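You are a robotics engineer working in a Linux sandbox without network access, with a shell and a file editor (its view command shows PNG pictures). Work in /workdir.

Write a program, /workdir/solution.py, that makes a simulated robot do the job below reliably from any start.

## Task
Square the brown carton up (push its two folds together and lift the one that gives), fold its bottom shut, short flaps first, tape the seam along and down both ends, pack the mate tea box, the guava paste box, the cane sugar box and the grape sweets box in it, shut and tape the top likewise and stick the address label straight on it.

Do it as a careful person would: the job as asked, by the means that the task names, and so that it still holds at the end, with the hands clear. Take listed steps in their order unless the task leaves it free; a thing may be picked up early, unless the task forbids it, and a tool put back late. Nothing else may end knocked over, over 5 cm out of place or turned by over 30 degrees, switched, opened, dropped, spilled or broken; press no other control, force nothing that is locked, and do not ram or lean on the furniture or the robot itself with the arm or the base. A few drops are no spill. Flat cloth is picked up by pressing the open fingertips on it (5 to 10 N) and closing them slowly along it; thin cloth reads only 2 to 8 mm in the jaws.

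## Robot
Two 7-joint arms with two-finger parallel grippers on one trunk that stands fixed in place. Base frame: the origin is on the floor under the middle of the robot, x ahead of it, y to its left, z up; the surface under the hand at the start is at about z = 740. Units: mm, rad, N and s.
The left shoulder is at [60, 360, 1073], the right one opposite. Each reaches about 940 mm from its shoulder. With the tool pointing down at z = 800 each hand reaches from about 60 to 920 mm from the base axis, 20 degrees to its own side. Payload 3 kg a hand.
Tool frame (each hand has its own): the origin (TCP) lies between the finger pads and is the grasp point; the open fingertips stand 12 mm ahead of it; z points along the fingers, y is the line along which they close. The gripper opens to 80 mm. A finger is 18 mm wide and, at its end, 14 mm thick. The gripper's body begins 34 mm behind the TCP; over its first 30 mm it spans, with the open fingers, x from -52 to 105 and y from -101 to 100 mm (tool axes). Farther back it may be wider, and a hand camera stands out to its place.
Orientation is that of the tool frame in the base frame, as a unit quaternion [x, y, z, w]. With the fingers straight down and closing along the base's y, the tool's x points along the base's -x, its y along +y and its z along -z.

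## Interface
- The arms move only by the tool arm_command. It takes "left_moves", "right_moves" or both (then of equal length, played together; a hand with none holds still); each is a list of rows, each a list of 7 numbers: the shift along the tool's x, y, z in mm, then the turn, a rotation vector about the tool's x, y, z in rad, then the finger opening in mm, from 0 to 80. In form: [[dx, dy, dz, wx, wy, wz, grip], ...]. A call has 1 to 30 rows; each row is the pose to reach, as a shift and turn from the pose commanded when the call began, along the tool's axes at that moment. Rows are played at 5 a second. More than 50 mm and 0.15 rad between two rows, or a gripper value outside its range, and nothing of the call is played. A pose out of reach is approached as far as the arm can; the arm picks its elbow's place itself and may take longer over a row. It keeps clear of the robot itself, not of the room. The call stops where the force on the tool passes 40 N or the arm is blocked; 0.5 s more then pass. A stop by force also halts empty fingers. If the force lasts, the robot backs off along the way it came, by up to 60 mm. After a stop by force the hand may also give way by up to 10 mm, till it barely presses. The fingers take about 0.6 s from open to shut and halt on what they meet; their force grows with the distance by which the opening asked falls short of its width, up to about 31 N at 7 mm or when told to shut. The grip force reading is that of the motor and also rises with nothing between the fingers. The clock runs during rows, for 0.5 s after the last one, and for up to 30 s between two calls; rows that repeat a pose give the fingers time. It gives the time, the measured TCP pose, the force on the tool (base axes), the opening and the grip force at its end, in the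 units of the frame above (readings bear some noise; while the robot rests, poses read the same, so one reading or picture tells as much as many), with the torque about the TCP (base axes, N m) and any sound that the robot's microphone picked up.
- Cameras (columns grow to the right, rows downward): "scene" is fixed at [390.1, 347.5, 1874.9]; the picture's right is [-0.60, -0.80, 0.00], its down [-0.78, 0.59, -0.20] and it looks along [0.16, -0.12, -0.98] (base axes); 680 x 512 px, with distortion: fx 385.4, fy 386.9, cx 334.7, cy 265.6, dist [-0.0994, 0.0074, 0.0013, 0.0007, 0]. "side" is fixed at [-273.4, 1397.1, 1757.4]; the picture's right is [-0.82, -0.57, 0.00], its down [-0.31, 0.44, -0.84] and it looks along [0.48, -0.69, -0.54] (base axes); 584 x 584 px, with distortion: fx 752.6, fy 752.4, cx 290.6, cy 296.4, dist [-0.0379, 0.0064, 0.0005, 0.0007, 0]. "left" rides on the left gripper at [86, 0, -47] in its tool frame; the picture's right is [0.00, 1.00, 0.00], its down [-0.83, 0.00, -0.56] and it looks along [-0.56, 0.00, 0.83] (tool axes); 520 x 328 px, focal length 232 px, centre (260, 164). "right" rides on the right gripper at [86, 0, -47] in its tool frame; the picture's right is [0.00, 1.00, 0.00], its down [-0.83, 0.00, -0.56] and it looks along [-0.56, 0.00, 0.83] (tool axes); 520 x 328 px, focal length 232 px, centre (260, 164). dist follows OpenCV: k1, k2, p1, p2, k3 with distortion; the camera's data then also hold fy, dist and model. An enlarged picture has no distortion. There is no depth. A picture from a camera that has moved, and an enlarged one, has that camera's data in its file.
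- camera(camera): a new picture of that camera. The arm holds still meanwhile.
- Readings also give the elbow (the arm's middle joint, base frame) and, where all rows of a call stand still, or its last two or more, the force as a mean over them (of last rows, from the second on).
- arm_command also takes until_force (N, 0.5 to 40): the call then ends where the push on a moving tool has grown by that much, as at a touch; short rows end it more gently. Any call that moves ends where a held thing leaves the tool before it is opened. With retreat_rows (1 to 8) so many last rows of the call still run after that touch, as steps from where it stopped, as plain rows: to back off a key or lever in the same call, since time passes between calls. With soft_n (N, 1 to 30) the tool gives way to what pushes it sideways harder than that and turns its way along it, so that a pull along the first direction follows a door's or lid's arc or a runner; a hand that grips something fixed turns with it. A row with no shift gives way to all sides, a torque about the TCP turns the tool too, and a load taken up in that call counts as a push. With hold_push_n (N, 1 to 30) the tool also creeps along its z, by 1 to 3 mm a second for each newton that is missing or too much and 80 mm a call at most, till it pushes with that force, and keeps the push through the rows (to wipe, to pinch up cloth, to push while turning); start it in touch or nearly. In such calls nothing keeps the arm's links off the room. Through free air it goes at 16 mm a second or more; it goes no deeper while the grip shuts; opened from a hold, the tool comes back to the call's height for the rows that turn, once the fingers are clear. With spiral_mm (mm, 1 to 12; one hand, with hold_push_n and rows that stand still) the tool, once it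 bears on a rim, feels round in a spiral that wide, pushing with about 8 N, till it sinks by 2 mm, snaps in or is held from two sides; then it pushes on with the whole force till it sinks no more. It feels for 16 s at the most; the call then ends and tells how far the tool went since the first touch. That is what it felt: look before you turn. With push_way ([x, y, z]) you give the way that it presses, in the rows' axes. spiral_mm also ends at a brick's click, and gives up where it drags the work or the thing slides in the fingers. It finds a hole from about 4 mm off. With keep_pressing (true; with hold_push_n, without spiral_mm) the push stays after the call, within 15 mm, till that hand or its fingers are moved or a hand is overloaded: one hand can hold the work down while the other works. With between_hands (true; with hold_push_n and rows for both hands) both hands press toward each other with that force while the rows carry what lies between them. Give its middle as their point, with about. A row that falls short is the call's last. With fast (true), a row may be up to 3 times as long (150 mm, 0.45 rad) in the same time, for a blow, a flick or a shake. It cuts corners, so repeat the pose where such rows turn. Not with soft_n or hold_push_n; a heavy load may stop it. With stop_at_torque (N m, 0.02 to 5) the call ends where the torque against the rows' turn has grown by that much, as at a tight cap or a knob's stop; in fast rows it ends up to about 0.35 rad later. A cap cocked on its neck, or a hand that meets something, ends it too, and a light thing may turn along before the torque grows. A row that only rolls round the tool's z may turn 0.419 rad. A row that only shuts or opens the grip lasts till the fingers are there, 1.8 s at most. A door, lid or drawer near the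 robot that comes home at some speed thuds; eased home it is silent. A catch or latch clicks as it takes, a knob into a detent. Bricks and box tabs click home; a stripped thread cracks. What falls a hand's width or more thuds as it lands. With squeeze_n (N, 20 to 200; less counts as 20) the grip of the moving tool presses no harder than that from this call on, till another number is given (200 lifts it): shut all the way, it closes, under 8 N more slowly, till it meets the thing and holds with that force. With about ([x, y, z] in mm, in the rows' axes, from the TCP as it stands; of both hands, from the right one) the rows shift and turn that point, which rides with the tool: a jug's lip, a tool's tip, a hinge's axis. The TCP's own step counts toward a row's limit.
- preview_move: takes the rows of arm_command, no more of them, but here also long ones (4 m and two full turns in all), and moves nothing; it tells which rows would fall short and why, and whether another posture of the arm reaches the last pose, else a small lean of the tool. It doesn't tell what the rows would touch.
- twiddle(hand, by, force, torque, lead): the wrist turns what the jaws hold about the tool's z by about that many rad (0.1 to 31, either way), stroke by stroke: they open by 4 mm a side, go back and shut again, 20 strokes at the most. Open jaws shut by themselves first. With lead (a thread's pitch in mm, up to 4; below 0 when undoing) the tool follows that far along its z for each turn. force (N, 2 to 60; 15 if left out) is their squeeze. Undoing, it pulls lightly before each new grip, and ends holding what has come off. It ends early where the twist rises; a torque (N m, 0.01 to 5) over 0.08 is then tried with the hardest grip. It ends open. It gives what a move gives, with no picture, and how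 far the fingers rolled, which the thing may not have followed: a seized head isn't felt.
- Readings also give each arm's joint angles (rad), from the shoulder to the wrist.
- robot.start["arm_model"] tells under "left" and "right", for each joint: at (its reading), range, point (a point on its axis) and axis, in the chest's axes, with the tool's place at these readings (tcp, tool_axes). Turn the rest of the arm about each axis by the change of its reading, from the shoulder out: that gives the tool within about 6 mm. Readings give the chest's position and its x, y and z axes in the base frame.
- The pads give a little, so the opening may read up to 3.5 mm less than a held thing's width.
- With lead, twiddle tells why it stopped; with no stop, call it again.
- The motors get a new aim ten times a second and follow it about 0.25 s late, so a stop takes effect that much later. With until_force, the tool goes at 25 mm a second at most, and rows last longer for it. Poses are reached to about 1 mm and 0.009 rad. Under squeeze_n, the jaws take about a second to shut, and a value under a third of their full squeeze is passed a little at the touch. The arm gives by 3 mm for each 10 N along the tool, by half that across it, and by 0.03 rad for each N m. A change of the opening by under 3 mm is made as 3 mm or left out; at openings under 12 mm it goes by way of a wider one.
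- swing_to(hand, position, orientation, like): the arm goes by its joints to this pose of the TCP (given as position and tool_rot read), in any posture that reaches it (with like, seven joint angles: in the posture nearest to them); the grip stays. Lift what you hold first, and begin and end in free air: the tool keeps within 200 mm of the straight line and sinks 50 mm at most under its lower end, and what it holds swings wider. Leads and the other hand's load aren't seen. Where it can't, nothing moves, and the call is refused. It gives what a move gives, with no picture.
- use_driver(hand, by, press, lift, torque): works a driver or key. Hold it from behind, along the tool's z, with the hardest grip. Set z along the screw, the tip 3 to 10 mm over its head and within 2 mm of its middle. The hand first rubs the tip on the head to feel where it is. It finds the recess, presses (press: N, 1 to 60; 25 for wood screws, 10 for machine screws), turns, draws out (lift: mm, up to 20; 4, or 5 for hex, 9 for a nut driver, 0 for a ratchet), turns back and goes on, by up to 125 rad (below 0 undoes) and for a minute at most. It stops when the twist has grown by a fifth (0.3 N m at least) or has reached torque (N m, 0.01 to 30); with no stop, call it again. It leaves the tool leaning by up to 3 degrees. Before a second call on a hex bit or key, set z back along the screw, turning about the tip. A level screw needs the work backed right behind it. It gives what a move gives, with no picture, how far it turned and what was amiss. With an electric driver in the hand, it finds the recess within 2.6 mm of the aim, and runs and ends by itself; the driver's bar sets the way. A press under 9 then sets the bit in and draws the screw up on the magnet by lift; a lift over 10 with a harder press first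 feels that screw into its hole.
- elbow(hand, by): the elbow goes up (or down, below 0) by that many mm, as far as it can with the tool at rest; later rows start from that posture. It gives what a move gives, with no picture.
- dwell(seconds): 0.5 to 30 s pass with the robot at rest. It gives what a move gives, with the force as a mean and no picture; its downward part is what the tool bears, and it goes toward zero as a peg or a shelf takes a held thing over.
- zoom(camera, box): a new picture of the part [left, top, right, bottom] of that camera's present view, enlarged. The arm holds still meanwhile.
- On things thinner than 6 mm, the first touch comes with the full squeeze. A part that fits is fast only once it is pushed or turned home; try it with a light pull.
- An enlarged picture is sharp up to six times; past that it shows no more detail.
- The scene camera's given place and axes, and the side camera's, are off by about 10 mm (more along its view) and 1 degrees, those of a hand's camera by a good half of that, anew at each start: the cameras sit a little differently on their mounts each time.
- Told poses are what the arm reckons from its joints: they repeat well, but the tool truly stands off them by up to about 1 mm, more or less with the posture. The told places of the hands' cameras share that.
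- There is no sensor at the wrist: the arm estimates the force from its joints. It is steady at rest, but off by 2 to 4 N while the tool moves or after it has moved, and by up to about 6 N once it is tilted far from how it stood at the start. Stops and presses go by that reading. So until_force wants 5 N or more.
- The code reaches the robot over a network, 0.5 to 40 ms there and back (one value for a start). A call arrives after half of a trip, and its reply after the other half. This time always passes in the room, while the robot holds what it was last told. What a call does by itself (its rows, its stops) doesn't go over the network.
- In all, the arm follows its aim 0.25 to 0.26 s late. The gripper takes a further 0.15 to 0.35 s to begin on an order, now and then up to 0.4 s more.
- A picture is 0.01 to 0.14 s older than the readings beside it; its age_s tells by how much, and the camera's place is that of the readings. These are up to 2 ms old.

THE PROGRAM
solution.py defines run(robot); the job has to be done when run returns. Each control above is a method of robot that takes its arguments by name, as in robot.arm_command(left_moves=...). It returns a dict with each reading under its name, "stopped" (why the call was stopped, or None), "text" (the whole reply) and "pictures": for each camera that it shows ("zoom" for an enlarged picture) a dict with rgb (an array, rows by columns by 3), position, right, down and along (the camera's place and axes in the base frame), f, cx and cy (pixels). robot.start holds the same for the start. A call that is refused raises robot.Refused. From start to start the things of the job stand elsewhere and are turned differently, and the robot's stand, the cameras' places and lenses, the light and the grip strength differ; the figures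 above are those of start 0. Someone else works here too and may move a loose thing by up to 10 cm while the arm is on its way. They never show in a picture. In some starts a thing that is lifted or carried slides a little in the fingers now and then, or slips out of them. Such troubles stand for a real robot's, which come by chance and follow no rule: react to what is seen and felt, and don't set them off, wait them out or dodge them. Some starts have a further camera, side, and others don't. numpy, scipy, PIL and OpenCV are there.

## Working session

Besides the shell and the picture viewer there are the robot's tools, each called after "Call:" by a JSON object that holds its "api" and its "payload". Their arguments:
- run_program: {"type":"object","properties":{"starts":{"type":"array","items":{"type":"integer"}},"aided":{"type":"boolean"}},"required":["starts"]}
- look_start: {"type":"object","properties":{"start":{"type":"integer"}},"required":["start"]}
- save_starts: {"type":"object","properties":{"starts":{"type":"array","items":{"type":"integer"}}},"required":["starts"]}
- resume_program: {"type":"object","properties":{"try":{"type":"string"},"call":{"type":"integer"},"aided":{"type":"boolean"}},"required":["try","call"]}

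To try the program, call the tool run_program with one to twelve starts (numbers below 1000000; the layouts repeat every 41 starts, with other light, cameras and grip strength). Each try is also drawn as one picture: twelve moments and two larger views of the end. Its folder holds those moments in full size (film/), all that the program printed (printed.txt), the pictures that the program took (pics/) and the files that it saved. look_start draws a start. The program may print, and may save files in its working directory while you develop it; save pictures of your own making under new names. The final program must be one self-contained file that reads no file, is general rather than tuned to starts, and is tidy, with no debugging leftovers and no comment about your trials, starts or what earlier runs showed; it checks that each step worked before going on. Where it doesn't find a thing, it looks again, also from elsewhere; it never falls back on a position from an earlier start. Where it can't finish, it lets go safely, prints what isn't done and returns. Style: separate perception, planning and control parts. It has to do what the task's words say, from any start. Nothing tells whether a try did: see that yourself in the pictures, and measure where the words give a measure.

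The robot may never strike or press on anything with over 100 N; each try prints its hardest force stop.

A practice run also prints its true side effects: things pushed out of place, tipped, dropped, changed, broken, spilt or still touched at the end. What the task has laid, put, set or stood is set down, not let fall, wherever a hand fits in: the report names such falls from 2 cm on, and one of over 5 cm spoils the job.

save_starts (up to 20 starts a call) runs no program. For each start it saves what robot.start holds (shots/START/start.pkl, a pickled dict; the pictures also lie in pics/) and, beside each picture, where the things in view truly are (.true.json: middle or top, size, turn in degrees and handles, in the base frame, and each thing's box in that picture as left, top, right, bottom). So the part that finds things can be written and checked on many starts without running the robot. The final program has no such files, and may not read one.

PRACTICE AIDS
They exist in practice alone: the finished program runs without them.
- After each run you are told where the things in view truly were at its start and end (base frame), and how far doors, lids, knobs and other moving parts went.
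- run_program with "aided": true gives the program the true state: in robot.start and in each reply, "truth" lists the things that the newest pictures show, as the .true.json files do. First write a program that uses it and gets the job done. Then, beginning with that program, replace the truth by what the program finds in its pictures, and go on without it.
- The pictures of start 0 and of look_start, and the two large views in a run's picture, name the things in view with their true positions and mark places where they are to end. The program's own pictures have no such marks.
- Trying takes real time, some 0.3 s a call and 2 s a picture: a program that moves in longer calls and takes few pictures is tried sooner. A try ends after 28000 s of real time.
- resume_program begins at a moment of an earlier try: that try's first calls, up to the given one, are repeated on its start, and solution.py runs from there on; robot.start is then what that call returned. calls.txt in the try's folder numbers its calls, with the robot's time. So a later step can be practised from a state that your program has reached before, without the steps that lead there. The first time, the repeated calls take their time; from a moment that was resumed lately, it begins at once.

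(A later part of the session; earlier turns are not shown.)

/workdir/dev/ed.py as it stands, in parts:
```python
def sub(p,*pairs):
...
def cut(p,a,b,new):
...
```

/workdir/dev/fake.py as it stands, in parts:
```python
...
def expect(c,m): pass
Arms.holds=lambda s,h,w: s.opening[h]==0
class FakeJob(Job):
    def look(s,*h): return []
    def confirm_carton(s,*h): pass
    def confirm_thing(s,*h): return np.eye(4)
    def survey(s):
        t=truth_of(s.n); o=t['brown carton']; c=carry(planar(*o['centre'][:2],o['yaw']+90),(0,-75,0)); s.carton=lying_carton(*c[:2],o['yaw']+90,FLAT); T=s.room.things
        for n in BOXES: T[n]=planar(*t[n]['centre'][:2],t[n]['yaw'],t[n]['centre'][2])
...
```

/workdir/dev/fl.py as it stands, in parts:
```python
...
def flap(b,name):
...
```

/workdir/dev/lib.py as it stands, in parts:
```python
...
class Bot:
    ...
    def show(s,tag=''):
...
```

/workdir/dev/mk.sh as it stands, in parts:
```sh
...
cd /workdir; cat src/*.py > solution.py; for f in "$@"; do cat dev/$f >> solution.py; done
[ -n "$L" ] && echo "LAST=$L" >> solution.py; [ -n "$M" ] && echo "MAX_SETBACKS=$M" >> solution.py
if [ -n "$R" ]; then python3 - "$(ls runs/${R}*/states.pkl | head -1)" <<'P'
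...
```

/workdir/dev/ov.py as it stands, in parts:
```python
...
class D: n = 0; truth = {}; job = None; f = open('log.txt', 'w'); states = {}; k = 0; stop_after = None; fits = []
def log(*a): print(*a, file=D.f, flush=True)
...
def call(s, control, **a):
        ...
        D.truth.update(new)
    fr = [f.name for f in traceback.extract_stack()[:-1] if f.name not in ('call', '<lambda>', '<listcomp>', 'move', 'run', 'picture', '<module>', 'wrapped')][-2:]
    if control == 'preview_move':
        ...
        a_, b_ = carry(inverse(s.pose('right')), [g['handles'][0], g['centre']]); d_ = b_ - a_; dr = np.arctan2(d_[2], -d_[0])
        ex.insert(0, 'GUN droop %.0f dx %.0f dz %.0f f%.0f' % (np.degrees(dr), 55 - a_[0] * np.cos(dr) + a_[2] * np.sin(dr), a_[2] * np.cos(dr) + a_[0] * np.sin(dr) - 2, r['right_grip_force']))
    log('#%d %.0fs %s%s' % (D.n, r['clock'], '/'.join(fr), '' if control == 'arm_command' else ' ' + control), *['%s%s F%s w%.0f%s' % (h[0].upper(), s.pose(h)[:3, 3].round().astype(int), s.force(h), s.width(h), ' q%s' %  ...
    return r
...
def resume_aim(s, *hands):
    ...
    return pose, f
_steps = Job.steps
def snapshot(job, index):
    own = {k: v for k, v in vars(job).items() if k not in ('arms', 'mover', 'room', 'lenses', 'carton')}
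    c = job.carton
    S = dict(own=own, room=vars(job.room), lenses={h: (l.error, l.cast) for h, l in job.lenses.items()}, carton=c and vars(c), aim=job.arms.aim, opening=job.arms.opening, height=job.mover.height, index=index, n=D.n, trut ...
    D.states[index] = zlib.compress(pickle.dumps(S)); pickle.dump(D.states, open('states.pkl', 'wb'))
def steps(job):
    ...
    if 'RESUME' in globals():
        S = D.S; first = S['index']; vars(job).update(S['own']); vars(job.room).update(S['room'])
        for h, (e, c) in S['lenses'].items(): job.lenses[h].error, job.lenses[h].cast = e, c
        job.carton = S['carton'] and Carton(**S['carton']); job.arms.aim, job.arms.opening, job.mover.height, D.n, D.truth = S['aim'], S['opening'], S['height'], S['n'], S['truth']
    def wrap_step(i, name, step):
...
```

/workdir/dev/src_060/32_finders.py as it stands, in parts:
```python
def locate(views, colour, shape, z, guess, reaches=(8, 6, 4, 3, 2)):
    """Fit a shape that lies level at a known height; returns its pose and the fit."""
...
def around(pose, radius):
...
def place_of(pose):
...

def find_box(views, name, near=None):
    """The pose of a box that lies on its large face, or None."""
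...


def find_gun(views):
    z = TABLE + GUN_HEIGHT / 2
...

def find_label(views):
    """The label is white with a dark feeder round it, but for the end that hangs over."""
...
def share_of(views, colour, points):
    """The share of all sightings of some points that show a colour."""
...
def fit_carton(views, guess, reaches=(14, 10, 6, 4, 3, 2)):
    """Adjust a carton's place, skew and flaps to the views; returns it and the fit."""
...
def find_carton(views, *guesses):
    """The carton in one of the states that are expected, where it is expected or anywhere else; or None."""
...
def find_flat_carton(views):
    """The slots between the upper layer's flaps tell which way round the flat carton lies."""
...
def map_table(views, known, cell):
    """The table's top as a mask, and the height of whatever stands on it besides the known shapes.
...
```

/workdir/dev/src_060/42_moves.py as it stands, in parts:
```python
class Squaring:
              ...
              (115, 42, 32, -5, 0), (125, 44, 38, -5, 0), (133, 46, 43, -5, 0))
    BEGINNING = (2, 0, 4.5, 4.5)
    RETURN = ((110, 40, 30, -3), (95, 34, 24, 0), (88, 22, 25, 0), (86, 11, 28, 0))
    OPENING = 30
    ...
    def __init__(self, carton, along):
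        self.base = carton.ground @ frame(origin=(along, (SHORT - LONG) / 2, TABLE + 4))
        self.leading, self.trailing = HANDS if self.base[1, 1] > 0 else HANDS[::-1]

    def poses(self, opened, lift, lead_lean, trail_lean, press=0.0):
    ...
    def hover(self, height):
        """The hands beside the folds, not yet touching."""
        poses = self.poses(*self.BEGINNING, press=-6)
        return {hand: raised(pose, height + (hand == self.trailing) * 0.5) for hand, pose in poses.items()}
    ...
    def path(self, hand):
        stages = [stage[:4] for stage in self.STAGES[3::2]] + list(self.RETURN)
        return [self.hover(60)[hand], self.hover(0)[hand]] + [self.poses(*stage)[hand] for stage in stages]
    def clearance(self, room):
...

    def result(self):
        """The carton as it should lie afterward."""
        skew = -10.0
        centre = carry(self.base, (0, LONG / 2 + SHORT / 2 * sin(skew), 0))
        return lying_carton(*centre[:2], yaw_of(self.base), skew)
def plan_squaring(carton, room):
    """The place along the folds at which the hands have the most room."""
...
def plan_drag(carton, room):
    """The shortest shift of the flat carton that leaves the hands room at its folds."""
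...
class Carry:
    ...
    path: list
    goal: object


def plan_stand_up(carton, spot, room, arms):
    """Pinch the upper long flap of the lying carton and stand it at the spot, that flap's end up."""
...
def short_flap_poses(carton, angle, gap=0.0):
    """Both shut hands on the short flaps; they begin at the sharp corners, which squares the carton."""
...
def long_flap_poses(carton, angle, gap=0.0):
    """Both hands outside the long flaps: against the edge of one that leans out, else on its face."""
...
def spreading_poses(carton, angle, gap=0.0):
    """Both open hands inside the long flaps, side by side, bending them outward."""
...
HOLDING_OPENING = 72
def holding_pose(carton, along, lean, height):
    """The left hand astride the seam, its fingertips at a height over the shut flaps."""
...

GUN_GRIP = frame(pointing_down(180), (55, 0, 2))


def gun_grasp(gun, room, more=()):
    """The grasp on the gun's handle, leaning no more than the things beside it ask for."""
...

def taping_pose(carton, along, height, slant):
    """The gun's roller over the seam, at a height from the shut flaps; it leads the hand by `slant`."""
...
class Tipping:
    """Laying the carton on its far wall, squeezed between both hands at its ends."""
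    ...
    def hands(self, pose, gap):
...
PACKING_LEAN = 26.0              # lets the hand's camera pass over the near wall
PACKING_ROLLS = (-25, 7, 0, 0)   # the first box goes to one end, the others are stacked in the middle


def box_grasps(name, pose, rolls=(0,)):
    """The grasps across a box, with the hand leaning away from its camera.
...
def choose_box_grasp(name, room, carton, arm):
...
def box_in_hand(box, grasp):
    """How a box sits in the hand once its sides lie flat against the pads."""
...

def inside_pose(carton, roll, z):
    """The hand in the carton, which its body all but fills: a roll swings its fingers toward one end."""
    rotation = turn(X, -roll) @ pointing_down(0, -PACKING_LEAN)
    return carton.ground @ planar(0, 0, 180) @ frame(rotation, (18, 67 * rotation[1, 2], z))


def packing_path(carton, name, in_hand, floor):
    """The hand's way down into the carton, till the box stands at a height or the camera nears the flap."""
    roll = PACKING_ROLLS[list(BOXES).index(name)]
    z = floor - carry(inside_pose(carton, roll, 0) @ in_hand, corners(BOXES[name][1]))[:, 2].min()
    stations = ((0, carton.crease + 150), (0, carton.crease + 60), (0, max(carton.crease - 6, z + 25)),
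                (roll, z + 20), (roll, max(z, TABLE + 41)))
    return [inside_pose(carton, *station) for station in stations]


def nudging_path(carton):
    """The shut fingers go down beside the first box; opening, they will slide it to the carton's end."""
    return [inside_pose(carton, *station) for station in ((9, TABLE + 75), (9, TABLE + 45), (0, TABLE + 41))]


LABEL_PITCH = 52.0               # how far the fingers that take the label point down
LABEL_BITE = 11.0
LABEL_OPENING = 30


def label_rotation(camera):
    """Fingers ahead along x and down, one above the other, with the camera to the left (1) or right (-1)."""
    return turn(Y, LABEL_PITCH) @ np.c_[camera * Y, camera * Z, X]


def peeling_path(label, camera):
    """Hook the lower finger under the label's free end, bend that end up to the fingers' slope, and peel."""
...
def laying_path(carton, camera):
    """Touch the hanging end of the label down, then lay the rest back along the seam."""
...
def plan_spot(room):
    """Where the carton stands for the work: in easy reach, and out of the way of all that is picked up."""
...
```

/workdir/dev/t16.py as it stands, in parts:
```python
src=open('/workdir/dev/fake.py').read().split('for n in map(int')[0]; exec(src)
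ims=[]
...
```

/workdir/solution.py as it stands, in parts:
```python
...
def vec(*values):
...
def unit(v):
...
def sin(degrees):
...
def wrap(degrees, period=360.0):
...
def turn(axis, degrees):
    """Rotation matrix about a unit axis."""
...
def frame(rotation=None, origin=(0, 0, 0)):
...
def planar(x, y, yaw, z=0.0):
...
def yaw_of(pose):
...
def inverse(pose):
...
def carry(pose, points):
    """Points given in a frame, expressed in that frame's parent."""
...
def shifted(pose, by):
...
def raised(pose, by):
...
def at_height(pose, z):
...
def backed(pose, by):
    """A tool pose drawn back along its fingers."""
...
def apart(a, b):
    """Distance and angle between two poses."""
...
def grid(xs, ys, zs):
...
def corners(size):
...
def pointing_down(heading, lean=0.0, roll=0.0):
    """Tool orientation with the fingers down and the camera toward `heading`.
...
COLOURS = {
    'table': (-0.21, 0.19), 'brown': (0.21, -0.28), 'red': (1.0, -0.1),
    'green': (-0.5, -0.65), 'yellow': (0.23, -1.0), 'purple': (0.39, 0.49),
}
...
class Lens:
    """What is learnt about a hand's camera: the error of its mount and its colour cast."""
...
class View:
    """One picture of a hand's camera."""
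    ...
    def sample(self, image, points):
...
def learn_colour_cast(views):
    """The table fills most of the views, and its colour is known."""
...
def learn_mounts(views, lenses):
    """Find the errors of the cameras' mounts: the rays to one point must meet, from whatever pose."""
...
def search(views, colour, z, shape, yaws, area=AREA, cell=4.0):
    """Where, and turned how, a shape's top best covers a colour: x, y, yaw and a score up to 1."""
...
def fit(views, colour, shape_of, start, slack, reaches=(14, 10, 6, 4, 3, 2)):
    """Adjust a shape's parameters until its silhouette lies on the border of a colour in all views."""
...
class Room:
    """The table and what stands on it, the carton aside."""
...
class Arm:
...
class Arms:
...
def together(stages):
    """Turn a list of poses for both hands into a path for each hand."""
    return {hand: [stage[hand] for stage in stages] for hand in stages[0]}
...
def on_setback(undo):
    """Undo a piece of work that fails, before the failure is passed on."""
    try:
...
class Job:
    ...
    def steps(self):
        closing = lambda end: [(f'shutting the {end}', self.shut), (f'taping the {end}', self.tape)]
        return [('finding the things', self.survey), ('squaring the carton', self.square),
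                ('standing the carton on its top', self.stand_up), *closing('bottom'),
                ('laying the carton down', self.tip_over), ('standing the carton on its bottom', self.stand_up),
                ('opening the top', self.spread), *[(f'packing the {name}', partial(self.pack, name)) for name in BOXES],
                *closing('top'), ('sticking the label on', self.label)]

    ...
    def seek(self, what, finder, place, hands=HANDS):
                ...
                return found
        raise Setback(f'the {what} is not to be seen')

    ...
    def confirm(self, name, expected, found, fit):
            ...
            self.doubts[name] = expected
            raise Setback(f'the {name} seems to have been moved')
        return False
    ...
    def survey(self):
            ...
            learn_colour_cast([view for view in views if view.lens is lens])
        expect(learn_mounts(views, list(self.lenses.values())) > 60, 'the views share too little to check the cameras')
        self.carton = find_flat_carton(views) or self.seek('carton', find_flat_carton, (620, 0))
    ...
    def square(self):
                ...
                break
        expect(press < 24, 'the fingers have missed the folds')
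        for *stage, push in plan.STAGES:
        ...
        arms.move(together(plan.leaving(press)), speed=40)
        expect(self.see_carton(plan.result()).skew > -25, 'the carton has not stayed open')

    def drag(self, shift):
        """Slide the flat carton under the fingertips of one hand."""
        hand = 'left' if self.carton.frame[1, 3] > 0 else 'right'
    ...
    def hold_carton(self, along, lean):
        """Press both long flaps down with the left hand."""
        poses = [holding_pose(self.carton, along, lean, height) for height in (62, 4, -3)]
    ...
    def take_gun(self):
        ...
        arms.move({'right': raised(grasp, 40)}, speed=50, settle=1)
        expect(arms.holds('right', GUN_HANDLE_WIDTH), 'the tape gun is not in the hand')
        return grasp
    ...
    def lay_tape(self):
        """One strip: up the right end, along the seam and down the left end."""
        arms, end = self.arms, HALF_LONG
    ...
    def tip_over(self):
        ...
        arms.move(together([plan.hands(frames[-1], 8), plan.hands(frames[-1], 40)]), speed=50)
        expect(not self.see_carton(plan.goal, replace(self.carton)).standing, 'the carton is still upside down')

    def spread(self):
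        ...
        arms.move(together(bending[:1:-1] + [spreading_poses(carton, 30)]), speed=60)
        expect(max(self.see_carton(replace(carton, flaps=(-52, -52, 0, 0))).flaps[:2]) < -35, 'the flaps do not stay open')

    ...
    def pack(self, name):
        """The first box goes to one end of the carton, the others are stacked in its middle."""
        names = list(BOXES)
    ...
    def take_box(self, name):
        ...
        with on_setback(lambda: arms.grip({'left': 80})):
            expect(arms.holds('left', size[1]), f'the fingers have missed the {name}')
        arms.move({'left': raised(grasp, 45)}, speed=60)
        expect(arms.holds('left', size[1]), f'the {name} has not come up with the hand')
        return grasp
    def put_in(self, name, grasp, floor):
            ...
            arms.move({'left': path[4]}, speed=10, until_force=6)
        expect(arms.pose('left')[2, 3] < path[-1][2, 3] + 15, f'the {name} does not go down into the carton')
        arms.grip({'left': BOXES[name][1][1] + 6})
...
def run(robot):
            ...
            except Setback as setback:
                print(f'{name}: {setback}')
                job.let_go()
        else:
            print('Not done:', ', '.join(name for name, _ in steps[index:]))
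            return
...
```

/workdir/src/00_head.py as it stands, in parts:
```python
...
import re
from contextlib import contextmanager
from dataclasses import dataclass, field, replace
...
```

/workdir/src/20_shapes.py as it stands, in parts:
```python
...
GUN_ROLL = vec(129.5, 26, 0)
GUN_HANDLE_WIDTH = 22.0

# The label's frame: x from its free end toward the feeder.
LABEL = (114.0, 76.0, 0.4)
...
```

```bash
cd /workdir; cat > /tmp/e2.py <<'E'
exec(open('dev/ed.py').read())
f='42_moves.py'
sub(f,'''    BEGINNING = (2, 0, 4.5, 4.5)
''','',
'''        self.base = carton.ground @ frame(origin=(along, (SHORT - LONG) / 2, TABLE + 4))
        self.leading, self.trailing = HANDS if self.base[1, 1] > 0 else HANDS[::-1]
''','''        self.base = carton.ground @ frame(origin=(along, -LONG / 2 - SHORT / 2 * sin(carton.skew), TABLE + 4))
        self.leading, self.trailing = HANDS if self.base[1, 1] > 0 else HANDS[::-1]
        opened = 90 + carton.skew
        self.beginning = (opened, 0, 4.5, 4.5)
        self.stages = [(angle, lift * np.interp(angle - opened, (0, 2 * opened), (0, 1)), *rest)
                       for angle, lift, *rest in self.STAGES if angle > opened + 3]
''','self.poses(*self.BEGINNING, press=-6)','self.poses(*self.beginning, press=-6)','self.STAGES[3::2]','self.stages[::-2][::-1]',
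'''    def result(self):
        """The carton as it should lie afterward."""
        skew = -10.0
''','''    def result(self, skew):
        """The carton as it lies afterward, if it keeps that skew."""
''',
'GUN_GRIP = frame(pointing_down(180), (55, 0, 2))\n\n\n','',
'''def taping_pose(''','''def lifting_path(grasp):
    """Raise the gun's tail first: while the gun is level enough to sag, the table is just under its nose."""
    own = carry(inverse(GUN_GRIP), outline(gun_shape(), 2))
    across = np.cross(Z, unit(-grasp[:3, 0] * (1, 1, 0)))
    poses = [frame(turn(across, pitch) @ grasp[:3, :3], grasp[:3, 3]) for pitch in (0, 15, 30, 45)]
    return [raised(pose, TABLE + 6 - carry(pose, own)[:, 2].min()) for pose in poses]


def taping_pose(''')
sub('20_shapes.py','GUN_HANDLE_WIDTH = 22.0\n','GUN_HANDLE_WIDTH = 22.0\nGUN_GRIP = frame(pointing_down(180), (59, 0, 2))     # the tool on the handle\n')
cut(f,'PACKING_ROLLS =','def box_grasps','''

''')
cut(f,'def inside_pose','LABEL_PITCH =','''def inside_pose(carton, roll, z):
    """The hand in the carton, which its body all but fills; each degree of roll swings the fingers 1 mm along y."""
    rotation = turn(X, -roll) @ pointing_down(0, -PACKING_LEAN)
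    return carton.ground @ planar(0, 0, 180) @ frame(rotation, (18, 67 * rotation[1, 2], z))


def reaching_path(carton, roll, z):
    """The hand's way down into the carton, to a height or till its camera nears the flap."""
    stations = ((0, carton.crease + 150), (0, carton.crease + 60), (0, max(carton.crease - 6, z + 25)),
                (roll, z + 20), (roll, max(z, TABLE + 41)))
    return [inside_pose(carton, *station) for station in stations]


def packing_path(carton, name, in_hand, roll, floor):
    """The way down that leaves a box standing at the height `floor`."""
    lowest = carry(inside_pose(carton, roll, 0) @ in_hand, corners(BOXES[name][1]))[:, 2].min()
    return reaching_path(carton, roll, floor - lowest)


def nudging_path(carton, end):
    """The shut fingers go down beside a box; opening, they will slide it to that end of the carton."""
    stations = ((-9 * end, TABLE + 85), (-9 * end, TABLE + 75), (-9 * end, TABLE + 45), (0, TABLE + 41))
    return [inside_pose(carton, *station) for station in stations]


def peering_pose(carton, z):
    """The left hand's camera straight over the carton."""
    return carton.ground @ frame(pointing_down(90, -20), (0, -62, z))


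''')
f='32_finders.py'
cut(f,'def find_box','def find_gun','''def find_box(views, name):
    """The pose of a box that lies on its large face, or None."""
    colour, size = BOXES[name]
    guess = search(views, colour, TABLE + size[2], [block(size)], range(0, 180, 6))
    pose, found = locate(views, 'other', [block(size)], TABLE + size[2] / 2, guess)
    return pose if guess[3] > 0.25 and found.support > 0.45 else None


def shows_inside(views, name, carton):
    """Whether a box's colour is to be seen in the carton."""
    inside = grid(range(-70, 71, 4), range(-105, 106, 4), [TABLE + 70])
    return share_of(views, BOXES[name][0], carry(carton.ground, inside)) > 0.025


def find_box_inside(views, name, carton, floors):
    """The pose of a box that lies flat in the carton at one of some heights, or None."""
    colour, size = BOXES[name]
    fits = []
    for floor in floors:
        guess = search(views, colour, floor + size[2], [block(size)], range(0, 180, 6), around(carton.frame, 160))
        fits.append(locate(views, colour, [block(size)], floor + size[2] / 2, guess))
    pose, found = max(fits, key=lambda pair: pair[1].support)
    return pose if found.support > 0.45 else None


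''')
sub(f,'''def find_label(views):''','''def gun_sag(view, tool):
    """By how many degrees the gun has turned between the fingers, as the hand's own camera shows it."""
    def handle(values):
        return placed(tool @ frame(turn(Y, values[0]), (0, *values[1:])) @ inverse(GUN_GRIP), gun_red_shape()[:1])

    found = fit([view], 'red', handle, (0, 0, 0), (5, 2, 3), (24, 14, 8, 5, 3))
    return found.values[0] if found.support > 0.3 else np.inf


def is_taped(views, carton):
    """Whether the tape, more strongly coloured than the board, runs along the seam and down both ends."""
    def stronger(views, ys, zs):
        def strength(xs):
            points = carry(carton.ground, grid(xs, ys, zs))
            return np.median([view.sample((view.chroma - view.lens.cast) @ unit(COLOURS['brown']), points)
                              for view in views])
        return bool(views) and min(strength([-10]), strength([10])) > 1.1 * strength([-52, -46, 46, 52])

    seam = [stronger(views, range(y, y + 40, 5), [carton.crease + 2]) for y in range(-100, 100, 40)]
    ends = [stronger([view for view in views if end * (inverse(carton.ground) @ view.pose)[1, 3] > 180],
                     [end * HALF_LONG], carton.crease - np.arange(12, 36, 3)) for end in (1, -1)]
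    return all(seam + ends)


def find_label_on(views, carton):
    """The pose of a label on the carton's top, or None."""
    z, shape = carton.crease + 2, [block(LABEL)]
    guess = search(views, 'white', z, shape, range(0, 180, 6), around(carton.frame, 140))
    pose, found = locate(views, 'white', shape, z, guess)
    on_top = np.all(np.abs((inverse(carton.ground) @ pose)[:2, 3]) < (HALF_SHORT, HALF_LONG))
    return pose if on_top and guess[3] > 0.3 and found.support > 0.4 else None


def find_label(views):''')
E
python3 /tmp/e2.py
cat > src/60_job.py <<'E'
# ======================================================================== the job

def expect(condition, otherwise):
    if not condition:
        raise Setback(otherwise)


def together(stages):
    """Turn a list of poses for both hands into a path for each hand."""
    return {hand: [stage[hand] for stage in stages] for hand in stages[0]}


def both(opening):
    return dict.fromkeys(HANDS, opening)


@contextmanager
def on_setback(undo, *arguments):
    """Undo a piece of work that fails, before the failure is passed on."""
    try:
        yield
    except Setback:
        with suppress(Setback):
            undo(*arguments)
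        raise


class Lookout:
    """Takes the hands' cameras to where they see things, and keeps what is known about them."""

    FINDERS = {**{name: partial(find_box, name=name) for name in BOXES}, 'gun': find_gun, 'label': find_label}

    def __init__(self, arms, mover, room):
        self.arms, self.mover, self.room = arms, mover, room
        self.lenses = {hand: Lens() for hand in HANDS}
        self.carton = None
        self.views = []          # those in which the carton was last found
        self.doubts = {}

    def look(self, *hands):
        return [View(*self.arms.picture(hand), self.arms.width(hand), self.lenses[hand]) for hand in hands]

    def look_from(self, poses):
        self.mover.travel({hand: [pose] for hand, pose in poses.items()}, dict.fromkeys(poses, 80))
        return self.look(*poses)

    def seek(self, what, finder, place, hands=HANDS):
        """Look at a place until a finder finds its thing, from other sides if need be; returns it and the views."""
        views = []
        for dx, dy, dz in ((0, 0, 0), (60, -90, 30), (-60, 90, 60)):
            x, y = np.clip(place[0] + dx, 520, 720), np.clip(place[1] + dy, -420, 420)
            views += self.look_from({hand: watching(hand, x, y, self.mover.height + dz) for hand in hands})
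            found = finder(views)
            if found is not None:
                return found, views
        raise Setback(f'the {what} is not to be seen')

    def survey(self):
        self.mover.rise(*HANDS)
        views = []
        for poses in zip(*map(survey_poses, HANDS)):
            self.arms.move(dict(zip(HANDS, poses)), 240, 41, both(80), settle=1)
            views += self.look(*HANDS)
        for lens in self.lenses.values():
            learn_colour_cast([view for view in views if view.lens is lens])
        expect(learn_mounts(views, list(self.lenses.values())) > 60, 'the views share too little to check the cameras')
        self.carton = find_flat_carton(views) or self.seek('carton', find_flat_carton, (620, 0))[0]
        for name, finder in self.FINDERS.items():
            pose = finder(views)
            side = 1 if name in BOXES else -1
            self.room.things[name] = self.seek(name, finder, (640, 250 * side))[0] if pose is None else pose
        self.room.top, self.room.relief = map_table(views, self.room.shapes() + self.carton.shape(), Room.CELL)

    def see_carton(self, *guesses, hands=HANDS):
        """Find the carton in one of some states; by default in the one in which it was last seen."""
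        guesses = guesses or (self.carton,)
        self.mover.height = max(Mover.CRUISE, *(outline(guess.shape(), 2)[:, 2].max() + 165 for guess in guesses))
        finder = lambda views: find_carton(views, *guesses)
        self.carton, self.views = self.seek('carton', finder, guesses[0].frame[:2, 3], hands)
        return self.carton

    def see_thing(self, name, hand):
        """Find a loose thing; one that lies far from where it was is looked at again from there."""
        for _ in range(2):
            last = self.room.things[name]
            place = outline(placed(last, own_shape(name)), 2).mean(0)[:2] - (20, 90 * SIDE[hand])
            self.room.things[name], _ = self.seek(name, self.FINDERS[name], place, [hand])
            if apart(last, self.room.things[name])[0] < 50:
                break
        return self.room.things[name]

    def see_inside(self):
        return self.look_from({'left': peering_pose(self.carton, self.mover.height - 30)})

    def confirm_carton(self, *hands, tolerance=7):
        carton, found = fit_carton(self.look(*hands), self.carton, (8, 5, 3))
        self._confirm('carton', self.carton.frame, carton.frame, found, tolerance)

    def confirm_thing(self, name, hand, colour, shape):
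        expected = self.room.things[name]
        pose, found = locate(self.look(hand), colour, shape, expected[2, 3], place_of(expected), (20, 14, 8, 5, 3, 3))
        self._confirm(name, expected, pose, found, 7)

    def _confirm(self, name, expected, seen, found, tolerance):
        """Object to a thing that a last close look misses, unless a second search has found it there again."""
        doubted = self.doubts.pop(name, None)
        if found.support > 0.4 and apart(seen, expected)[0] < tolerance:
            return
        if doubted is None or apart(doubted, expected)[0] > 4:
            self.doubts[name] = expected
            raise Setback(f'the {name} seems to have been moved')


class Job:
    """The steps of the job. Each can be tried again after a setback, and checks what it has done."""

    def __init__(self, robot):
        self.arms, self.room = Arms(robot), Room()
        self.mover = Mover(self.arms, self.room)
        self.eyes = Lookout(self.arms, self.mover, self.room)
        self.spot = None                 # where the carton stands for the work
        self.outcomes = []               # the states in which the present step may leave the carton
        self.gun_home = None             # while the gun is out: where it belongs
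        self.lifted = set()              # the boxes that have been in the hand
        self.first_end = -1              # the end of the carton at which the first box lies
        self.stack = TABLE + BOARD       # the height of what lies in the carton's middle
        self.label_side = None           # while the label is in the hand: the side of that hand's camera

    @property
    def carton(self):
        return self.eyes.carton

    def steps(self):
        def closing(end):
            return [(f'shutting the {end}', self.shut), (f'taping the {end}', self.tape),
                    ('putting the tape gun back', self.tidy_gun)]

        return [('finding the things', self.survey), ('squaring the carton', self.square),
                ('standing the carton on its top', self.stand_up), *closing('bottom'),
                ('laying the carton down', self.tip_over), ('standing the carton on its bottom', self.stand_up),
                ('opening the top', self.spread),
                *[(f'packing the {name}', partial(self.pack, name)) for name in BOXES],
                *closing('top'), ('sticking the label on', self.label)]

    def attempt(self, name, step):
        """Try a step till it works; returns whether it has."""
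        self.outcomes = []
        for tries in range(5):
            try:
                if tries:
                    self.take_stock()
                step()
                return True
            except Setback as setback:
                print(f'{name}: {setback}')
                self.stand_back()
        return False

    def stand_back(self):
        for hand in HANDS:
            with suppress(Setback):
                self.arms.work({hand: raised(self.arms.aim[hand], 40)})
                self.mover.rise(hand)

    def take_stock(self):
        if self.carton is not None:
            self.eyes.see_carton(self.carton, *self.outcomes, hands=['left'] if self.label_side else HANDS)

    def survey(self):
        self.eyes.survey()
        self.spot = plan_spot(self.room)

    # ---- the carton

    def square(self):
        if self.carton.skew > -25:
            return
        plan = plan_squaring(self.eyes.see_carton(), self.room)
        if plan.clearance(self.room) < 0 and self.carton.skew == FLAT:
            self.drag(plan_drag(self.carton, self.room))
            plan = plan_squaring(self.carton, self.room)
        self.mover.travel({hand: plan.path(hand) for hand in HANDS}, both(plan.OPENING))
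        self.eyes.confirm_carton(*HANDS)
        self.outcomes = [plan.result(skew) for skew in (-10, -30, -50, -70)]
        with on_setback(self.mover.part):
            self.push_folds(plan)
        expect(self.eyes.see_carton(*self.outcomes, self.carton).skew > -25, 'the carton has not stayed open')

    def push_folds(self, plan):
        arms = self.arms
        arms.move(plan.hover(0), speed=40, settle=1)
        rest = arms.force(plan.leading) - arms.force(plan.trailing)

        def correction(wanted):
            line = unit(arms.aim[plan.leading][:3, 3] - arms.aim[plan.trailing][:3, 3])
            return 0.45 * (wanted - (arms.force(plan.leading) - arms.force(plan.trailing) - rest) @ line / 2)

        press = 0.0
        while self.carton.skew == FLAT and correction(31) > 0.7:
            press += min(correction(31), 5.5)
            expect(press < 24, 'the fingers have missed the folds')
            arms.work(plan.poses(*plan.beginning, press), speed=20, settle=1)
        for *stage, push in plan.stages:
            press += np.clip(correction(push), -6, 2) if push else 0
            arms.work(plan.poses(*stage, press), settle=1)
        arms.wait(5)
        arms.work(together([plan.poses(*stage, press) for stage in plan.RETURN] + plan.leaving(press)))

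    def drag(self, shift):
        """Slide the flat carton under the fingertips of one hand."""
        arms, hand = self.arms, 'left' if self.carton.frame[1, 3] > 0 else 'right'
        over = fingertips(pointing_down(90 * SIDE[hand]), (*self.carton.frame[:2, 3], TABLE + 16))
        self.mover.travel({hand: [raised(over, 40), shifted(over, shift)]}, {hand: 80})
        self.eyes.confirm_carton(hand)
        arms.move({hand: over})
        arms.work({hand: at_height(over, TABLE + TIP + 2 * BOARD - 3.5)}, speed=15, settle=1)
        arms.work({hand: shifted(arms.aim[hand], shift)})
        arms.work({hand: raised(arms.aim[hand], 30)})
        self.eyes.see_carton(self.carton.moved(*shift))

    def stands_at_spot(self):
        distance, angle = apart(self.carton.ground, planar(*self.spot))
        return self.carton.standing and distance < 30 and angle < 8

    def stand_up(self):
        if self.stands_at_spot():
            return
        arms = self.arms
        plan = plan_stand_up(self.carton, self.spot, self.room, self.mover.models)
        hand, ready = plan.hand, backed(plan.grasp, 55)

        def let_go():
            arms.grip({hand: 30}, settle=2)
            arms.work({hand: backed(arms.aim[hand], 50)}, speed=80)

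        self.mover.park(HANDS[hand == 'left'])
        self.mover.travel({hand: [ready, plan.grasp] + plan.path}, {hand: 50})
        self.eyes.confirm_carton(hand, tolerance=16)
        self.outcomes = [plan.goal, plan.midway(self.carton), plan.midway(plan.goal)]
        with on_setback(let_go):
            arms.move({hand: plan.grasp}, speed=50, settle=1)
            arms.grip({hand: 0}, squeeze_n=200)
            with on_setback(lambda: arms.width(hand) > 1 and self.mover.retreat(hand, [plan.grasp] + plan.path)):
                arms.work({hand: plan.path[:-1]}, speed=90, spin=25)
                arms.work({hand: plan.path[-1]}, speed=25, settle=1)
        let_go()
        self.eyes.see_carton(*self.outcomes, self.carton)
        expect(self.stands_at_spot(), 'the carton is not standing in its place')

    def shut(self):
        self.fold_short_flaps()
        self.fold_long_flaps()

    def fold_short_flaps(self):
        arms, carton = self.arms, self.carton
        first = min(*carton.flaps[2:], 0)
        folding = [short_flap_poses(carton, angle) for angle in (first, *range(15, 151, 15))]
        ready = short_flap_poses(carton, first, 25)
        self.mover.travel(together([ready] + folding[::3]), both(0))
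        self.eyes.confirm_carton(*HANDS)
        self.outcomes = [replace(carton, skew=0.0, flaps=(*carton.flaps[:2], 88, 88))]
        arms.move(short_flap_poses(carton, first, 4), speed=60)
        arms.work(together(folding), speed=32)
        arms.wait(10)
        arms.work(together(folding[:5:-1] + [short_flap_poses(carton, 78, 25)]), speed=45)
        self.eyes.see_carton(*self.outcomes)

    def fold_long_flaps(self):
        arms, carton = self.arms, self.carton
        first = min(*carton.flaps[:2], 0) - 1
        angles = [first, *(angle for angle in (-40, -25, -10) if angle > first), 10, 20, 30, 50, 70, 88]
        folding = [long_flap_poses(carton, angle) for angle in angles]
        self.mover.travel(together([long_flap_poses(carton, first, 10)] + folding[::2]), both(80))
        self.eyes.confirm_carton(*HANDS)
        self.outcomes = [replace(carton, flaps=(angle, angle, 90, 90)) for angle in (first / 2, 0)]
        expect(not arms.move(together(folding), until_force=20, speed=35), 'the long flaps jam on the short ones')
        arms.wait(4)
        arms.work(together([long_flap_poses(carton, 60, 4), long_flap_poses(carton, 30, 8)]), speed=60)
        self.eyes.see_carton(replace(carton, flaps=(50, 50, 90, 90)))

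    def hold_carton(self, along, lean):
        """Press both long flaps down with the left hand."""
        poses = [holding_pose(self.carton, along, lean, height) for height in (62, 4, -3)]
        self.mover.travel({'left': poses}, {'left': HOLDING_OPENING})
        self.arms.work({'left': poses[1]})
        self.arms.work({'left': poses[2]}, speed=15, settle=1)

    def release_carton(self):
        self.arms.work({'left': raised(self.arms.aim['left'], 70)}, speed=60)
        self.mover.park('left')

    def tip_over(self):
        if not self.carton.standing:
            return
        arms, plan = self.arms, Tipping(self.carton)
        frames, start = plan.frames(), self.carton.frame
        path = [plan.hands(pose, -6) for pose in frames]
        leaving = [plan.hands(frames[-1], gap) for gap in (8, 40)]
        self.mover.travel(together([plan.hands(start, 50)] + path[::3] + leaving[1:]), both(plan.OPENING))
        self.eyes.confirm_carton(*HANDS)
        self.outcomes = [plan.goal]
        with on_setback(self.mover.part):
            arms.move(plan.hands(start, 6), speed=80)
            arms.work(plan.hands(start, -6), speed=15, settle=1)
            arms.work(together(path[:-1]), speed=70, spin=25)
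            arms.work(path[-1], speed=20, settle=1)
            arms.work(together(leaving), speed=50)
        expect(not self.eyes.see_carton(plan.goal, self.carton).standing, 'the carton is still upside down')

    def spread(self):
        arms, carton = self.arms, self.carton
        bending = [spreading_poses(carton, angle) for angle in (0, 20, 40, 60, 80, 92)]
        ready = spreading_poses(carton, 0, 10)
        above = {hand: raised(pose, 50) for hand, pose in ready.items()}
        self.mover.travel(together([above] + bending[::2]), both(80))
        self.eyes.confirm_carton(*HANDS)
        self.outcomes = [replace(carton, flaps=(angle, angle, 0, 0)) for angle in (-52, -26)]
        arms.move(ready, speed=50)
        arms.work(together(bending))
        arms.wait(8)
        arms.work(together(bending[:1:-1] + [spreading_poses(carton, 30)]), speed=60)
        expect(max(self.eyes.see_carton(*self.outcomes).flaps[:2]) < -35, 'the flaps do not stay open')

    # ---- the tape

    def tape(self):
        if is_taped(self.eyes.views, self.carton):
            return
        self.hold_carton(60, 25)
        self.eyes.see_carton(replace(self.carton, flaps=SHUT), hands=['right'])
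        with on_setback(self.withdraw_gun):
            self.take_gun()
            self.lay_tape()
        self.put_gun_back()
        self.eyes.see_carton()
        expect(is_taped(self.eyes.views, self.carton), 'the tape does not run along the seam and down both ends')

    def tidy_gun(self):
        """Fetch a gun that has slipped from the hand back to its place."""
        if self.gun_home is not None:
            with on_setback(self.put_gun_back):
                self.take_gun()
            self.put_gun_back()
            self.eyes.see_carton()

    def take_gun(self):
        arms, gun = self.arms, self.eyes.see_thing('gun', 'right')
        grasp = gun_grasp(gun, self.room, self.carton.shape())
        self.mover.travel({'right': [backed(grasp, 45), grasp] + lifting_path(grasp)}, {'right': 50})
        self.eyes.confirm_thing('gun', 'right', 'red', gun_red_shape())
        expect(not arms.move({'right': grasp}, settle=1, until_force=15), 'the fingers do not get round the handle')
        arms.grip({'right': 0}, squeeze_n=200)
        self.gun_home = gun if self.gun_home is None else self.gun_home
        arms.work({'right': lifting_path(grasp)}, speed=50, spin=15, settle=1)
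        expect(arms.holds('right', GUN_HANDLE_WIDTH), 'the tape gun is not in the hand')

    def put_gun_back(self):
        arms = self.arms
        if self.gun_home is None or not arms.holds('right', GUN_HANDLE_WIDTH):
            return
        grasp = gun_grasp(self.gun_home, self.room, self.carton.shape())
        path = lifting_path(grasp)[::-1]
        self.mover.bring('right', 'gun', inverse(GUN_GRIP), [raised(path[0], 70)] + path, self.carton.shape())
        arms.work({'right': path}, speed=50, spin=15)
        arms.move({'right': raised(grasp, -1)}, speed=15, until_force=10)
        arms.grip({'right': 50}, settle=2)
        self.room.things['gun'], self.gun_home = self.gun_home, None
        arms.work({'right': backed(arms.aim['right'], 50)}, speed=80)

    def withdraw_gun(self):
        self.release_carton()
        if self.arms.holds('right', GUN_HANDLE_WIDTH):
            tool = self.arms.aim['right']
            outward = unit((carry(tool @ inverse(GUN_GRIP), GUN_ROLLER) - self.carton.frame[:3, 3]) * (0, 1, 1))
            self.arms.work({'right': [shifted(tool, 20 * outward), shifted(tool, 20 * outward + 60 * Z)]})
            self.put_gun_back()

    def lay_tape(self):
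        """One strip: up the right end, along the seam and down the left end."""
        arms, carton, end = self.arms, self.carton, HALF_LONG
        lift = 0.0

        def poses(*stations):
            return [raised(taping_pose(carton, *station), lift) for station in stations]

        def roll(*stations, speed=30):
            arms.work({'right': poses(*stations)}, speed=speed, spin=30, settle=1)

        self.mover.height = carton.crease + 275
        course = poses((-end - 50, -30, 20), (-end - 20, -45, 32), (-end, 17, 15), (end - 9, 8, -20),
                       (end + 16, 6, -75), (end + 2, -48, -75), (end + 30, 70, -50), (-200, 90, 0))
        self.mover.bring('right', 'gun', inverse(GUN_GRIP), course, carton.shape())
        roll((-end - 20, -45, 32), speed=60)
        expect(abs(gun_sag(*self.eyes.look('right'), arms.pose('right'))) < 4, 'the tape gun has turned in the fingers')
        roll((-end - 2, -45, 32), speed=15)
        roll((-end - 1, -35, 32), (-end + 1, -9, 32))
        roll((-end - 13, -7, 32), (-end - 12, 11, 25), (-end - 4, 17, 15), (-end + 8, 17, 5))
        free = arms.force('right')[2]
        roll((-end + 8, 8, 0), speed=15)
        lift = np.clip((arms.force('right')[2] - free - 16) / 3, -6, 8)
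        roll((-end + 70, 8, 5))
        self.release_carton()
        roll((5, 8, -5), (55, 8, -10), (end - 9, 8, -20), speed=35)
        roll((end - 6, 11, -45), (end - 4, 14, -60), (end + 10, 14, -68), (end + 16, 6, -75), (end + 17, -14, -75))
        lift = 0.0
        self.hold_carton(0, 0)
        roll((end + 2, -14, -75), speed=15)
        roll((end + 2, -48, -75))
        roll((end + 18, -48, -72))
        self.release_carton()
        roll((end + 30, -30, -60), (end + 30, 60, -50), speed=80)
        self.mover.go({'right': poses((0, 70, -20), (-200, 70, 0))})

    # ---- the boxes

    def pack(self, name):
        """The first box goes to one end of the carton, the others are stacked in its middle."""
        first = name == next(iter(BOXES))
        if not (name in self.lifted and shows_inside(self.eyes.see_inside(), name, self.carton)):
            self.put_in(name, self.take_box(name), first)
        self.room.things.pop(name, None)
        for _ in range(3):
            self.eyes.see_carton()
            views = self.eyes.see_inside()
            expect(shows_inside(views, name, self.carton), f'the {name} is not in the carton')
            box = find_box_inside(views, name, self.carton, {TABLE + BOARD, self.stack})
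            if box is None or not self.rearrange(name, inverse(self.carton.ground) @ box, first):
                break
        if not first and (box is None or abs((inverse(self.carton.ground) @ box)[1, 3]) < 45):
            self.stack += BOXES[name][1][2]

    def roll_for(self, first):
        """A box on the carton's floor is put down by a hand that is rolled toward the first box's end, or from it."""
        return self.first_end * (25 if first else -7 if self.stack < TABLE + 10 else 0)

    def take_box(self, name):
        arms, size = self.arms, BOXES[name][1]
        self.eyes.see_thing(name, 'left')
        grasp = choose_box_grasp(name, self.room, self.carton, self.mover.models['left'])
        self.mover.travel({'left': [raised(grasp, 55), grasp]}, {'left': 80})
        self.eyes.confirm_thing(name, 'left', 'other', [block(size)])
        expect(not arms.move({'left': grasp}, settle=1, until_force=15), f'the fingers do not get round the {name}')
        arms.grip({'left': 0}, settle=5, squeeze_n=20)
        with on_setback(arms.grip, {'left': 80}):
            expect(arms.holds('left', size[1]), f'the fingers have missed the {name}')
        self.lifted.add(name)
        arms.work({'left': raised(grasp, 45)}, speed=60)
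        expect(arms.holds('left', size[1]), f'the {name} has not come up with the hand')
        return grasp

    def put_in(self, name, grasp, first):
        arms, size = self.arms, BOXES[name][1]
        in_hand = box_in_hand(self.room.things[name], grasp)
        path = packing_path(self.carton, name, in_hand, self.roll_for(first), self.stack)
        with on_setback(self.put_box_back, name, grasp):
            self.mover.bring('left', name, in_hand, path, self.carton.shape())
            with on_setback(self.mover.retreat, 'left', path):
                arms.move({'left': path[1]})
                self.reach_down(path)
                top = carry(arms.pose('left') @ in_hand, corners(size))[:, 2].max()
                expect(top < self.carton.crease - 5, f'the {name} does not go down into the carton')
        arms.grip({'left': size[1] + 6})
        arms.work({'left': raised(arms.aim['left'], 40)})
        arms.resume_aim('left')
        if first:
            self.nudge(self.first_end)
        self.leave_carton()

    def put_box_back(self, name, grasp):
        if self.arms.holds('left', BOXES[name][1][1]):
            self.mover.travel({'left': [raised(grasp, 25)]})
            self.arms.move({'left': raised(grasp, -1)}, until_force=8)
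            self.arms.grip({'left': 80})

    def reach_down(self, path):
        """Go down into the carton till something is touched; returns whether that was before the last stretch."""
        early = self.arms.move({'left': path[2:4]}, speed=25, spin=18, until_force=8)
        if not early:
            self.arms.move({'left': path[4]}, speed=10, until_force=6)
        return early

    def leave_carton(self):
        self.arms.work({'left': inside_pose(self.carton, 0, max(self.carton.crease, self.arms.aim['left'][2, 3]))})

    def nudge(self, end):
        """Slide a box on the carton's floor from beside the middle to the end."""
        arms, path = self.arms, nudging_path(self.carton, end)
        arms.work({'left': path[0]}, spin=25)
        arms.work({'left': path[1]}, opening={'left': 0}, settle=4)
        if not arms.move({'left': path[2:]}, speed=15, spin=15, until_force=10):
            for opening in (25, 45, 60, 70, 40):
                arms.grip({'left': opening}, settle=0)

    def rearrange(self, name, box, first):
        """Slide a box, given in the carton's frame, to where the short flaps pass it; False if it can stay."""
        arms, size, y = self.arms, BOXES[name][1], box[1, 3]
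        reach = np.abs(carry(box, corners(size))[:, 1])
        alone = self.stack < TABLE + 10 and (first or y * self.first_end < 0)
        if first and abs(y) > 28:
            self.first_end = int(np.sign(y))
        if reach.min() > 42 or not first and reach.max() < 39 or abs(y) > 45 and not alone:
            return False
        path = reaching_path(self.carton, np.clip(y, -20, 20), box[2, 3] + size[2] / 2 - 5)
        self.mover.travel({'left': path}, {'left': 72}, self.carton.shape())
        arms.move({'left': path[1]})
        if alone and abs(y) > 28:
            self.nudge(int(np.sign(y)))
        elif not self.reach_down(path):
            arms.work({'left': inside_pose(self.carton, self.roll_for(first), path[-1][2, 3])}, speed=15, spin=10)
            arms.grip({'left': size[1] + 2 + 8 * first})
            arms.grip({'left': size[1] + 10}, settle=0)
            arms.work({'left': raised(arms.aim['left'], 40)})
            if first:
                self.nudge(self.first_end)
        self.leave_carton()
        return True

    # ---- the label

    def label(self):
        if find_label_on(self.eyes.views, self.carton) is None:
            if self.label_side is None:
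                self.peel_label()
            self.lay_label()
        self.press_label()
        askew = abs(wrap(yaw_of(self.see_label()) - yaw_of(self.carton.ground), 90))
        if askew > 8:
            print(f'The label is stuck on {askew:.0f} degrees askew.')

    def see_label(self):
        self.eyes.see_carton()
        label = find_label_on(self.eyes.views, self.carton)
        expect(label is not None, 'the label is not on the carton')
        return label

    def peel_label(self):
        arms, label = self.arms, self.eyes.see_thing('label', 'right')
        side = max((1, -1), key=lambda side: self.mover.models['right'].best_track(
            peeling_path(label, side) + laying_path(self.carton, side), self.room)[0])
        path = peeling_path(label, side)
        self.mover.park('left')
        self.mover.travel({'right': path + laying_path(self.carton, side)}, {'right': LABEL_OPENING})
        self.eyes.confirm_thing('label', 'right', 'white', [block(LABEL)])
        with on_setback(self.mover.retreat, 'right', path[:4]):
            arms.move({'right': path[1]})
            arms.work({'right': path[2:4]}, speed=25, settle=1)
        arms.grip({'right': 0}, settle=4)
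        self.label_side = side
        arms.work({'right': path[4:]}, speed=35)

    def lay_label(self):
        arms, path = self.arms, laying_path(self.carton, self.label_side)
        self.mover.travel({'right': path})
        self.hold_carton(90, 38)
        with on_setback(self.mover.retreat, 'right', path[:3]):
            arms.move({'right': path[1:3]}, speed=100, settle=5)
        self.label_side = None
        with suppress(Setback):
            arms.work({'right': path[3:]}, speed=25, settle=1)
        arms.grip({'right': 20})
        arms.work({'right': shifted(arms.aim['right'], self.carton.ground[:3, :3] @ (0, -45, 0))}, speed=25)
        arms.work({'right': raised(arms.aim['right'], 50)}, speed=60)
        self.release_carton()

    def press_label(self):
        label = self.see_label()
        presses = [fingertips(turn(Z, yaw_of(self.carton.ground)) @ pointing_down(-90), point)
                   for point in carry(label, grid((-38, 0, 38), [0], [0]))]
        self.mover.park('left')
        self.mover.travel({'right': [raised(presses[0], 30)]}, {'right': 20})
        for press in presses:
            self.arms.work({'right': [raised(press, 15), raised(press, -3), raised(press, 15)]}, speed=25)


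def run(robot):
    job = Job(robot)
    steps = job.steps()
    for index, (name, step) in enumerate(steps):
        if not job.attempt(name, step):
            print('Not done:', ', '.join(name for name, _ in steps[index:]))
            return
    with suppress(Setback):
        job.mover.park(*HANDS)
    print('Done.')
E
cat > /tmp/e3.py <<'E'
exec(open('dev/ed.py').read())
sub('00_head.py','import contextmanager','import contextmanager, suppress')
sub('42_moves.py','''    goal: object
''','''    goal: Carton

    def midway(self, carton):
        """A carton as it may come down if it slips on the way."""
        return carton.moved(*(self.path[len(self.path) // 2] - self.path[-carton.standing])[:2, 3], 0)
''')
sub('dev/ov.py',"""    own = {k: v for k, v in vars(job).items() if k not in ('arms', 'mover', 'room', 'lenses', 'carton')}
""","""    own = {k: v for k, v in vars(job).items() if k not in ('arms', 'mover', 'room', 'eyes', 'outcomes')}
""","for h, l in job.lenses.items()}","for h, l in job.eyes.lenses.items()}",
"job.lenses[h].error, job.lenses[h].cast = e, c","job.eyes.lenses[h].error, job.eyes.lenses[h].cast = e, c","job.carton = S['carton'] and","job.eyes.carton = S['carton'] and",
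"vars(job).update(S['own']);","vars(job).update({k: v for k, v in S['own'].items() if k != 'doubts'});",
"first = S['index'];","first = globals().get('FIRST', S['index']);",
"55 - a_[0]","59 - a_[0]","'picture', '<module>', 'wrapped')","'picture', '<module>', 'wrapped', 'work', 'go', '_run_code', 'attempt')",
"fr[-1] in ('travel', 'swing')","fr[-1] in ('travel', 'swing', 'bring')",
"_steps = Job.steps","""def logged(name, show=lambda r: r):
    f = globals()[name]
    def g(*a, **k):
        r = f(*a, **k); log('   %s ->' % name, show(r)); return r
    globals()[name] = g
logged('gun_sag'); logged('is_taped'); logged('find_label_on', lambda r: r if r is None else place_of(r))
_shows_inside = shows_inside
def shows_inside(views, name, carton):
    inside = carry(carton.ground, grid(range(-70, 71, 4), range(-105, 106, 4), [TABLE + 70]))
    log('   inside', name, {c: '%.3f' % share_of(views, c, inside) for c, _ in BOXES.values()}, [(k[:4], np.round(carry(inverse(carton.ground), D.truth[k]['centre'])).astype(int).tolist(), round(wrap(D.truth[k]['yaw'] - yaw_of(carton.ground), 180)), D.truth[k].get('tilt')) for k in BOXES if k in D.job.lifted and k in D.truth])
    D.fits.append((-D.n, carton, [(v.rgb.astype(np.uint8), v.told, v.focal, v.centre, v.clear > .5, v.lens) for v in views], dict(D.truth)))
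    return _shows_inside(views, name, carton)
_steps = Job.steps""")
sub('dev/fake.py','''class FakeJob(Job):
    def look(s,*h): return []
    def confirm_carton(s,*h): pass
    def confirm_thing(s,*h): return np.eye(4)
''','''Lookout.look=lambda s,*h: [None]
Lookout.confirm_carton=Lookout.confirm_thing=lambda s,*h,**k: None
Lookout.FINDERS={n:(lambda v,n=n: J.room.things[n]) for n in Lookout.FINDERS}
def gun_sag(*a): return 0
def is_taped(*a): return False
def shows_inside(*a): return True
def find_box_inside(*a): return None
def find_label_on(v,c): return c.ground@planar(-35,0,90,c.crease+2) if J.seen_label else None
_ll=Job.lay_label
def ll(s): _ll(s); s.seen_label=True
Job.lay_label=ll; Job.seen_label=False
_pf=Arms.force
Arms.force=lambda s,h: vec(0,0,0) if not J.arms.robot.tag.startswith('squ') else (s.aim[h]-s.aim[HANDS[h=='left']])[:3,3]/np.linalg.norm((s.aim[h]-s.aim[HANDS[h=='left']])[:3,3])*np.clip((398-np.linalg.norm((s.aim[h]-s.aim[HANDS[h=='left']])[:3,3]))*1.1,0,31)
class FakeJob(Job):
''','s.carton=lying','s.eyes.carton=lying',"Arms.holds=lambda s,h,w: s.opening[h]==0","Arms.holds=lambda s,h,w: s.opening[h]==0 and (w!=22 or h=='right' and J.gun_home is not None)")
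sub('dev/mk.sh','[ -n "$L" ]','[ -n "$F" ] && echo "FIRST=$F" >> solution.py; [ -n "$L" ]')
E
python3 /tmp/e3.py; dev/mk.sh ov.py; (timeout 500 python3 dev/fake.py 0 2 7 13 > /tmp/f1 2>&1 & timeout 500 python3 dev/fake.py 1 26 27 36 > /tmp/f2 2>&1; wait); cat /tmp/f1 /tmp/f2 | cut -c1-600
```

```text
built 2167
Traceback (most recent call last):
  File "/workdir/dev/fake.py", line 100, in <module>
    try: step()
         ~~~~^^
  File "<string>", line 1694, in stand_up
  File "<string>", line 971, in midway
TypeError: The numpy boolean negative, the `-` operator, is not supported, use the `~` operator or the logical_not function instead.
Traceback (most recent call last):
  File "/workdir/dev/fake.py", line 100, in <module>
    try: step()
         ~~~~^^
  File "<string>", line 1694, in stand_up
  File "<string>", line 971, in midway
TypeError: The numpy boolean negative, the `-` operator, is not supported, use the `~` operator or the logical_not function instead.
```

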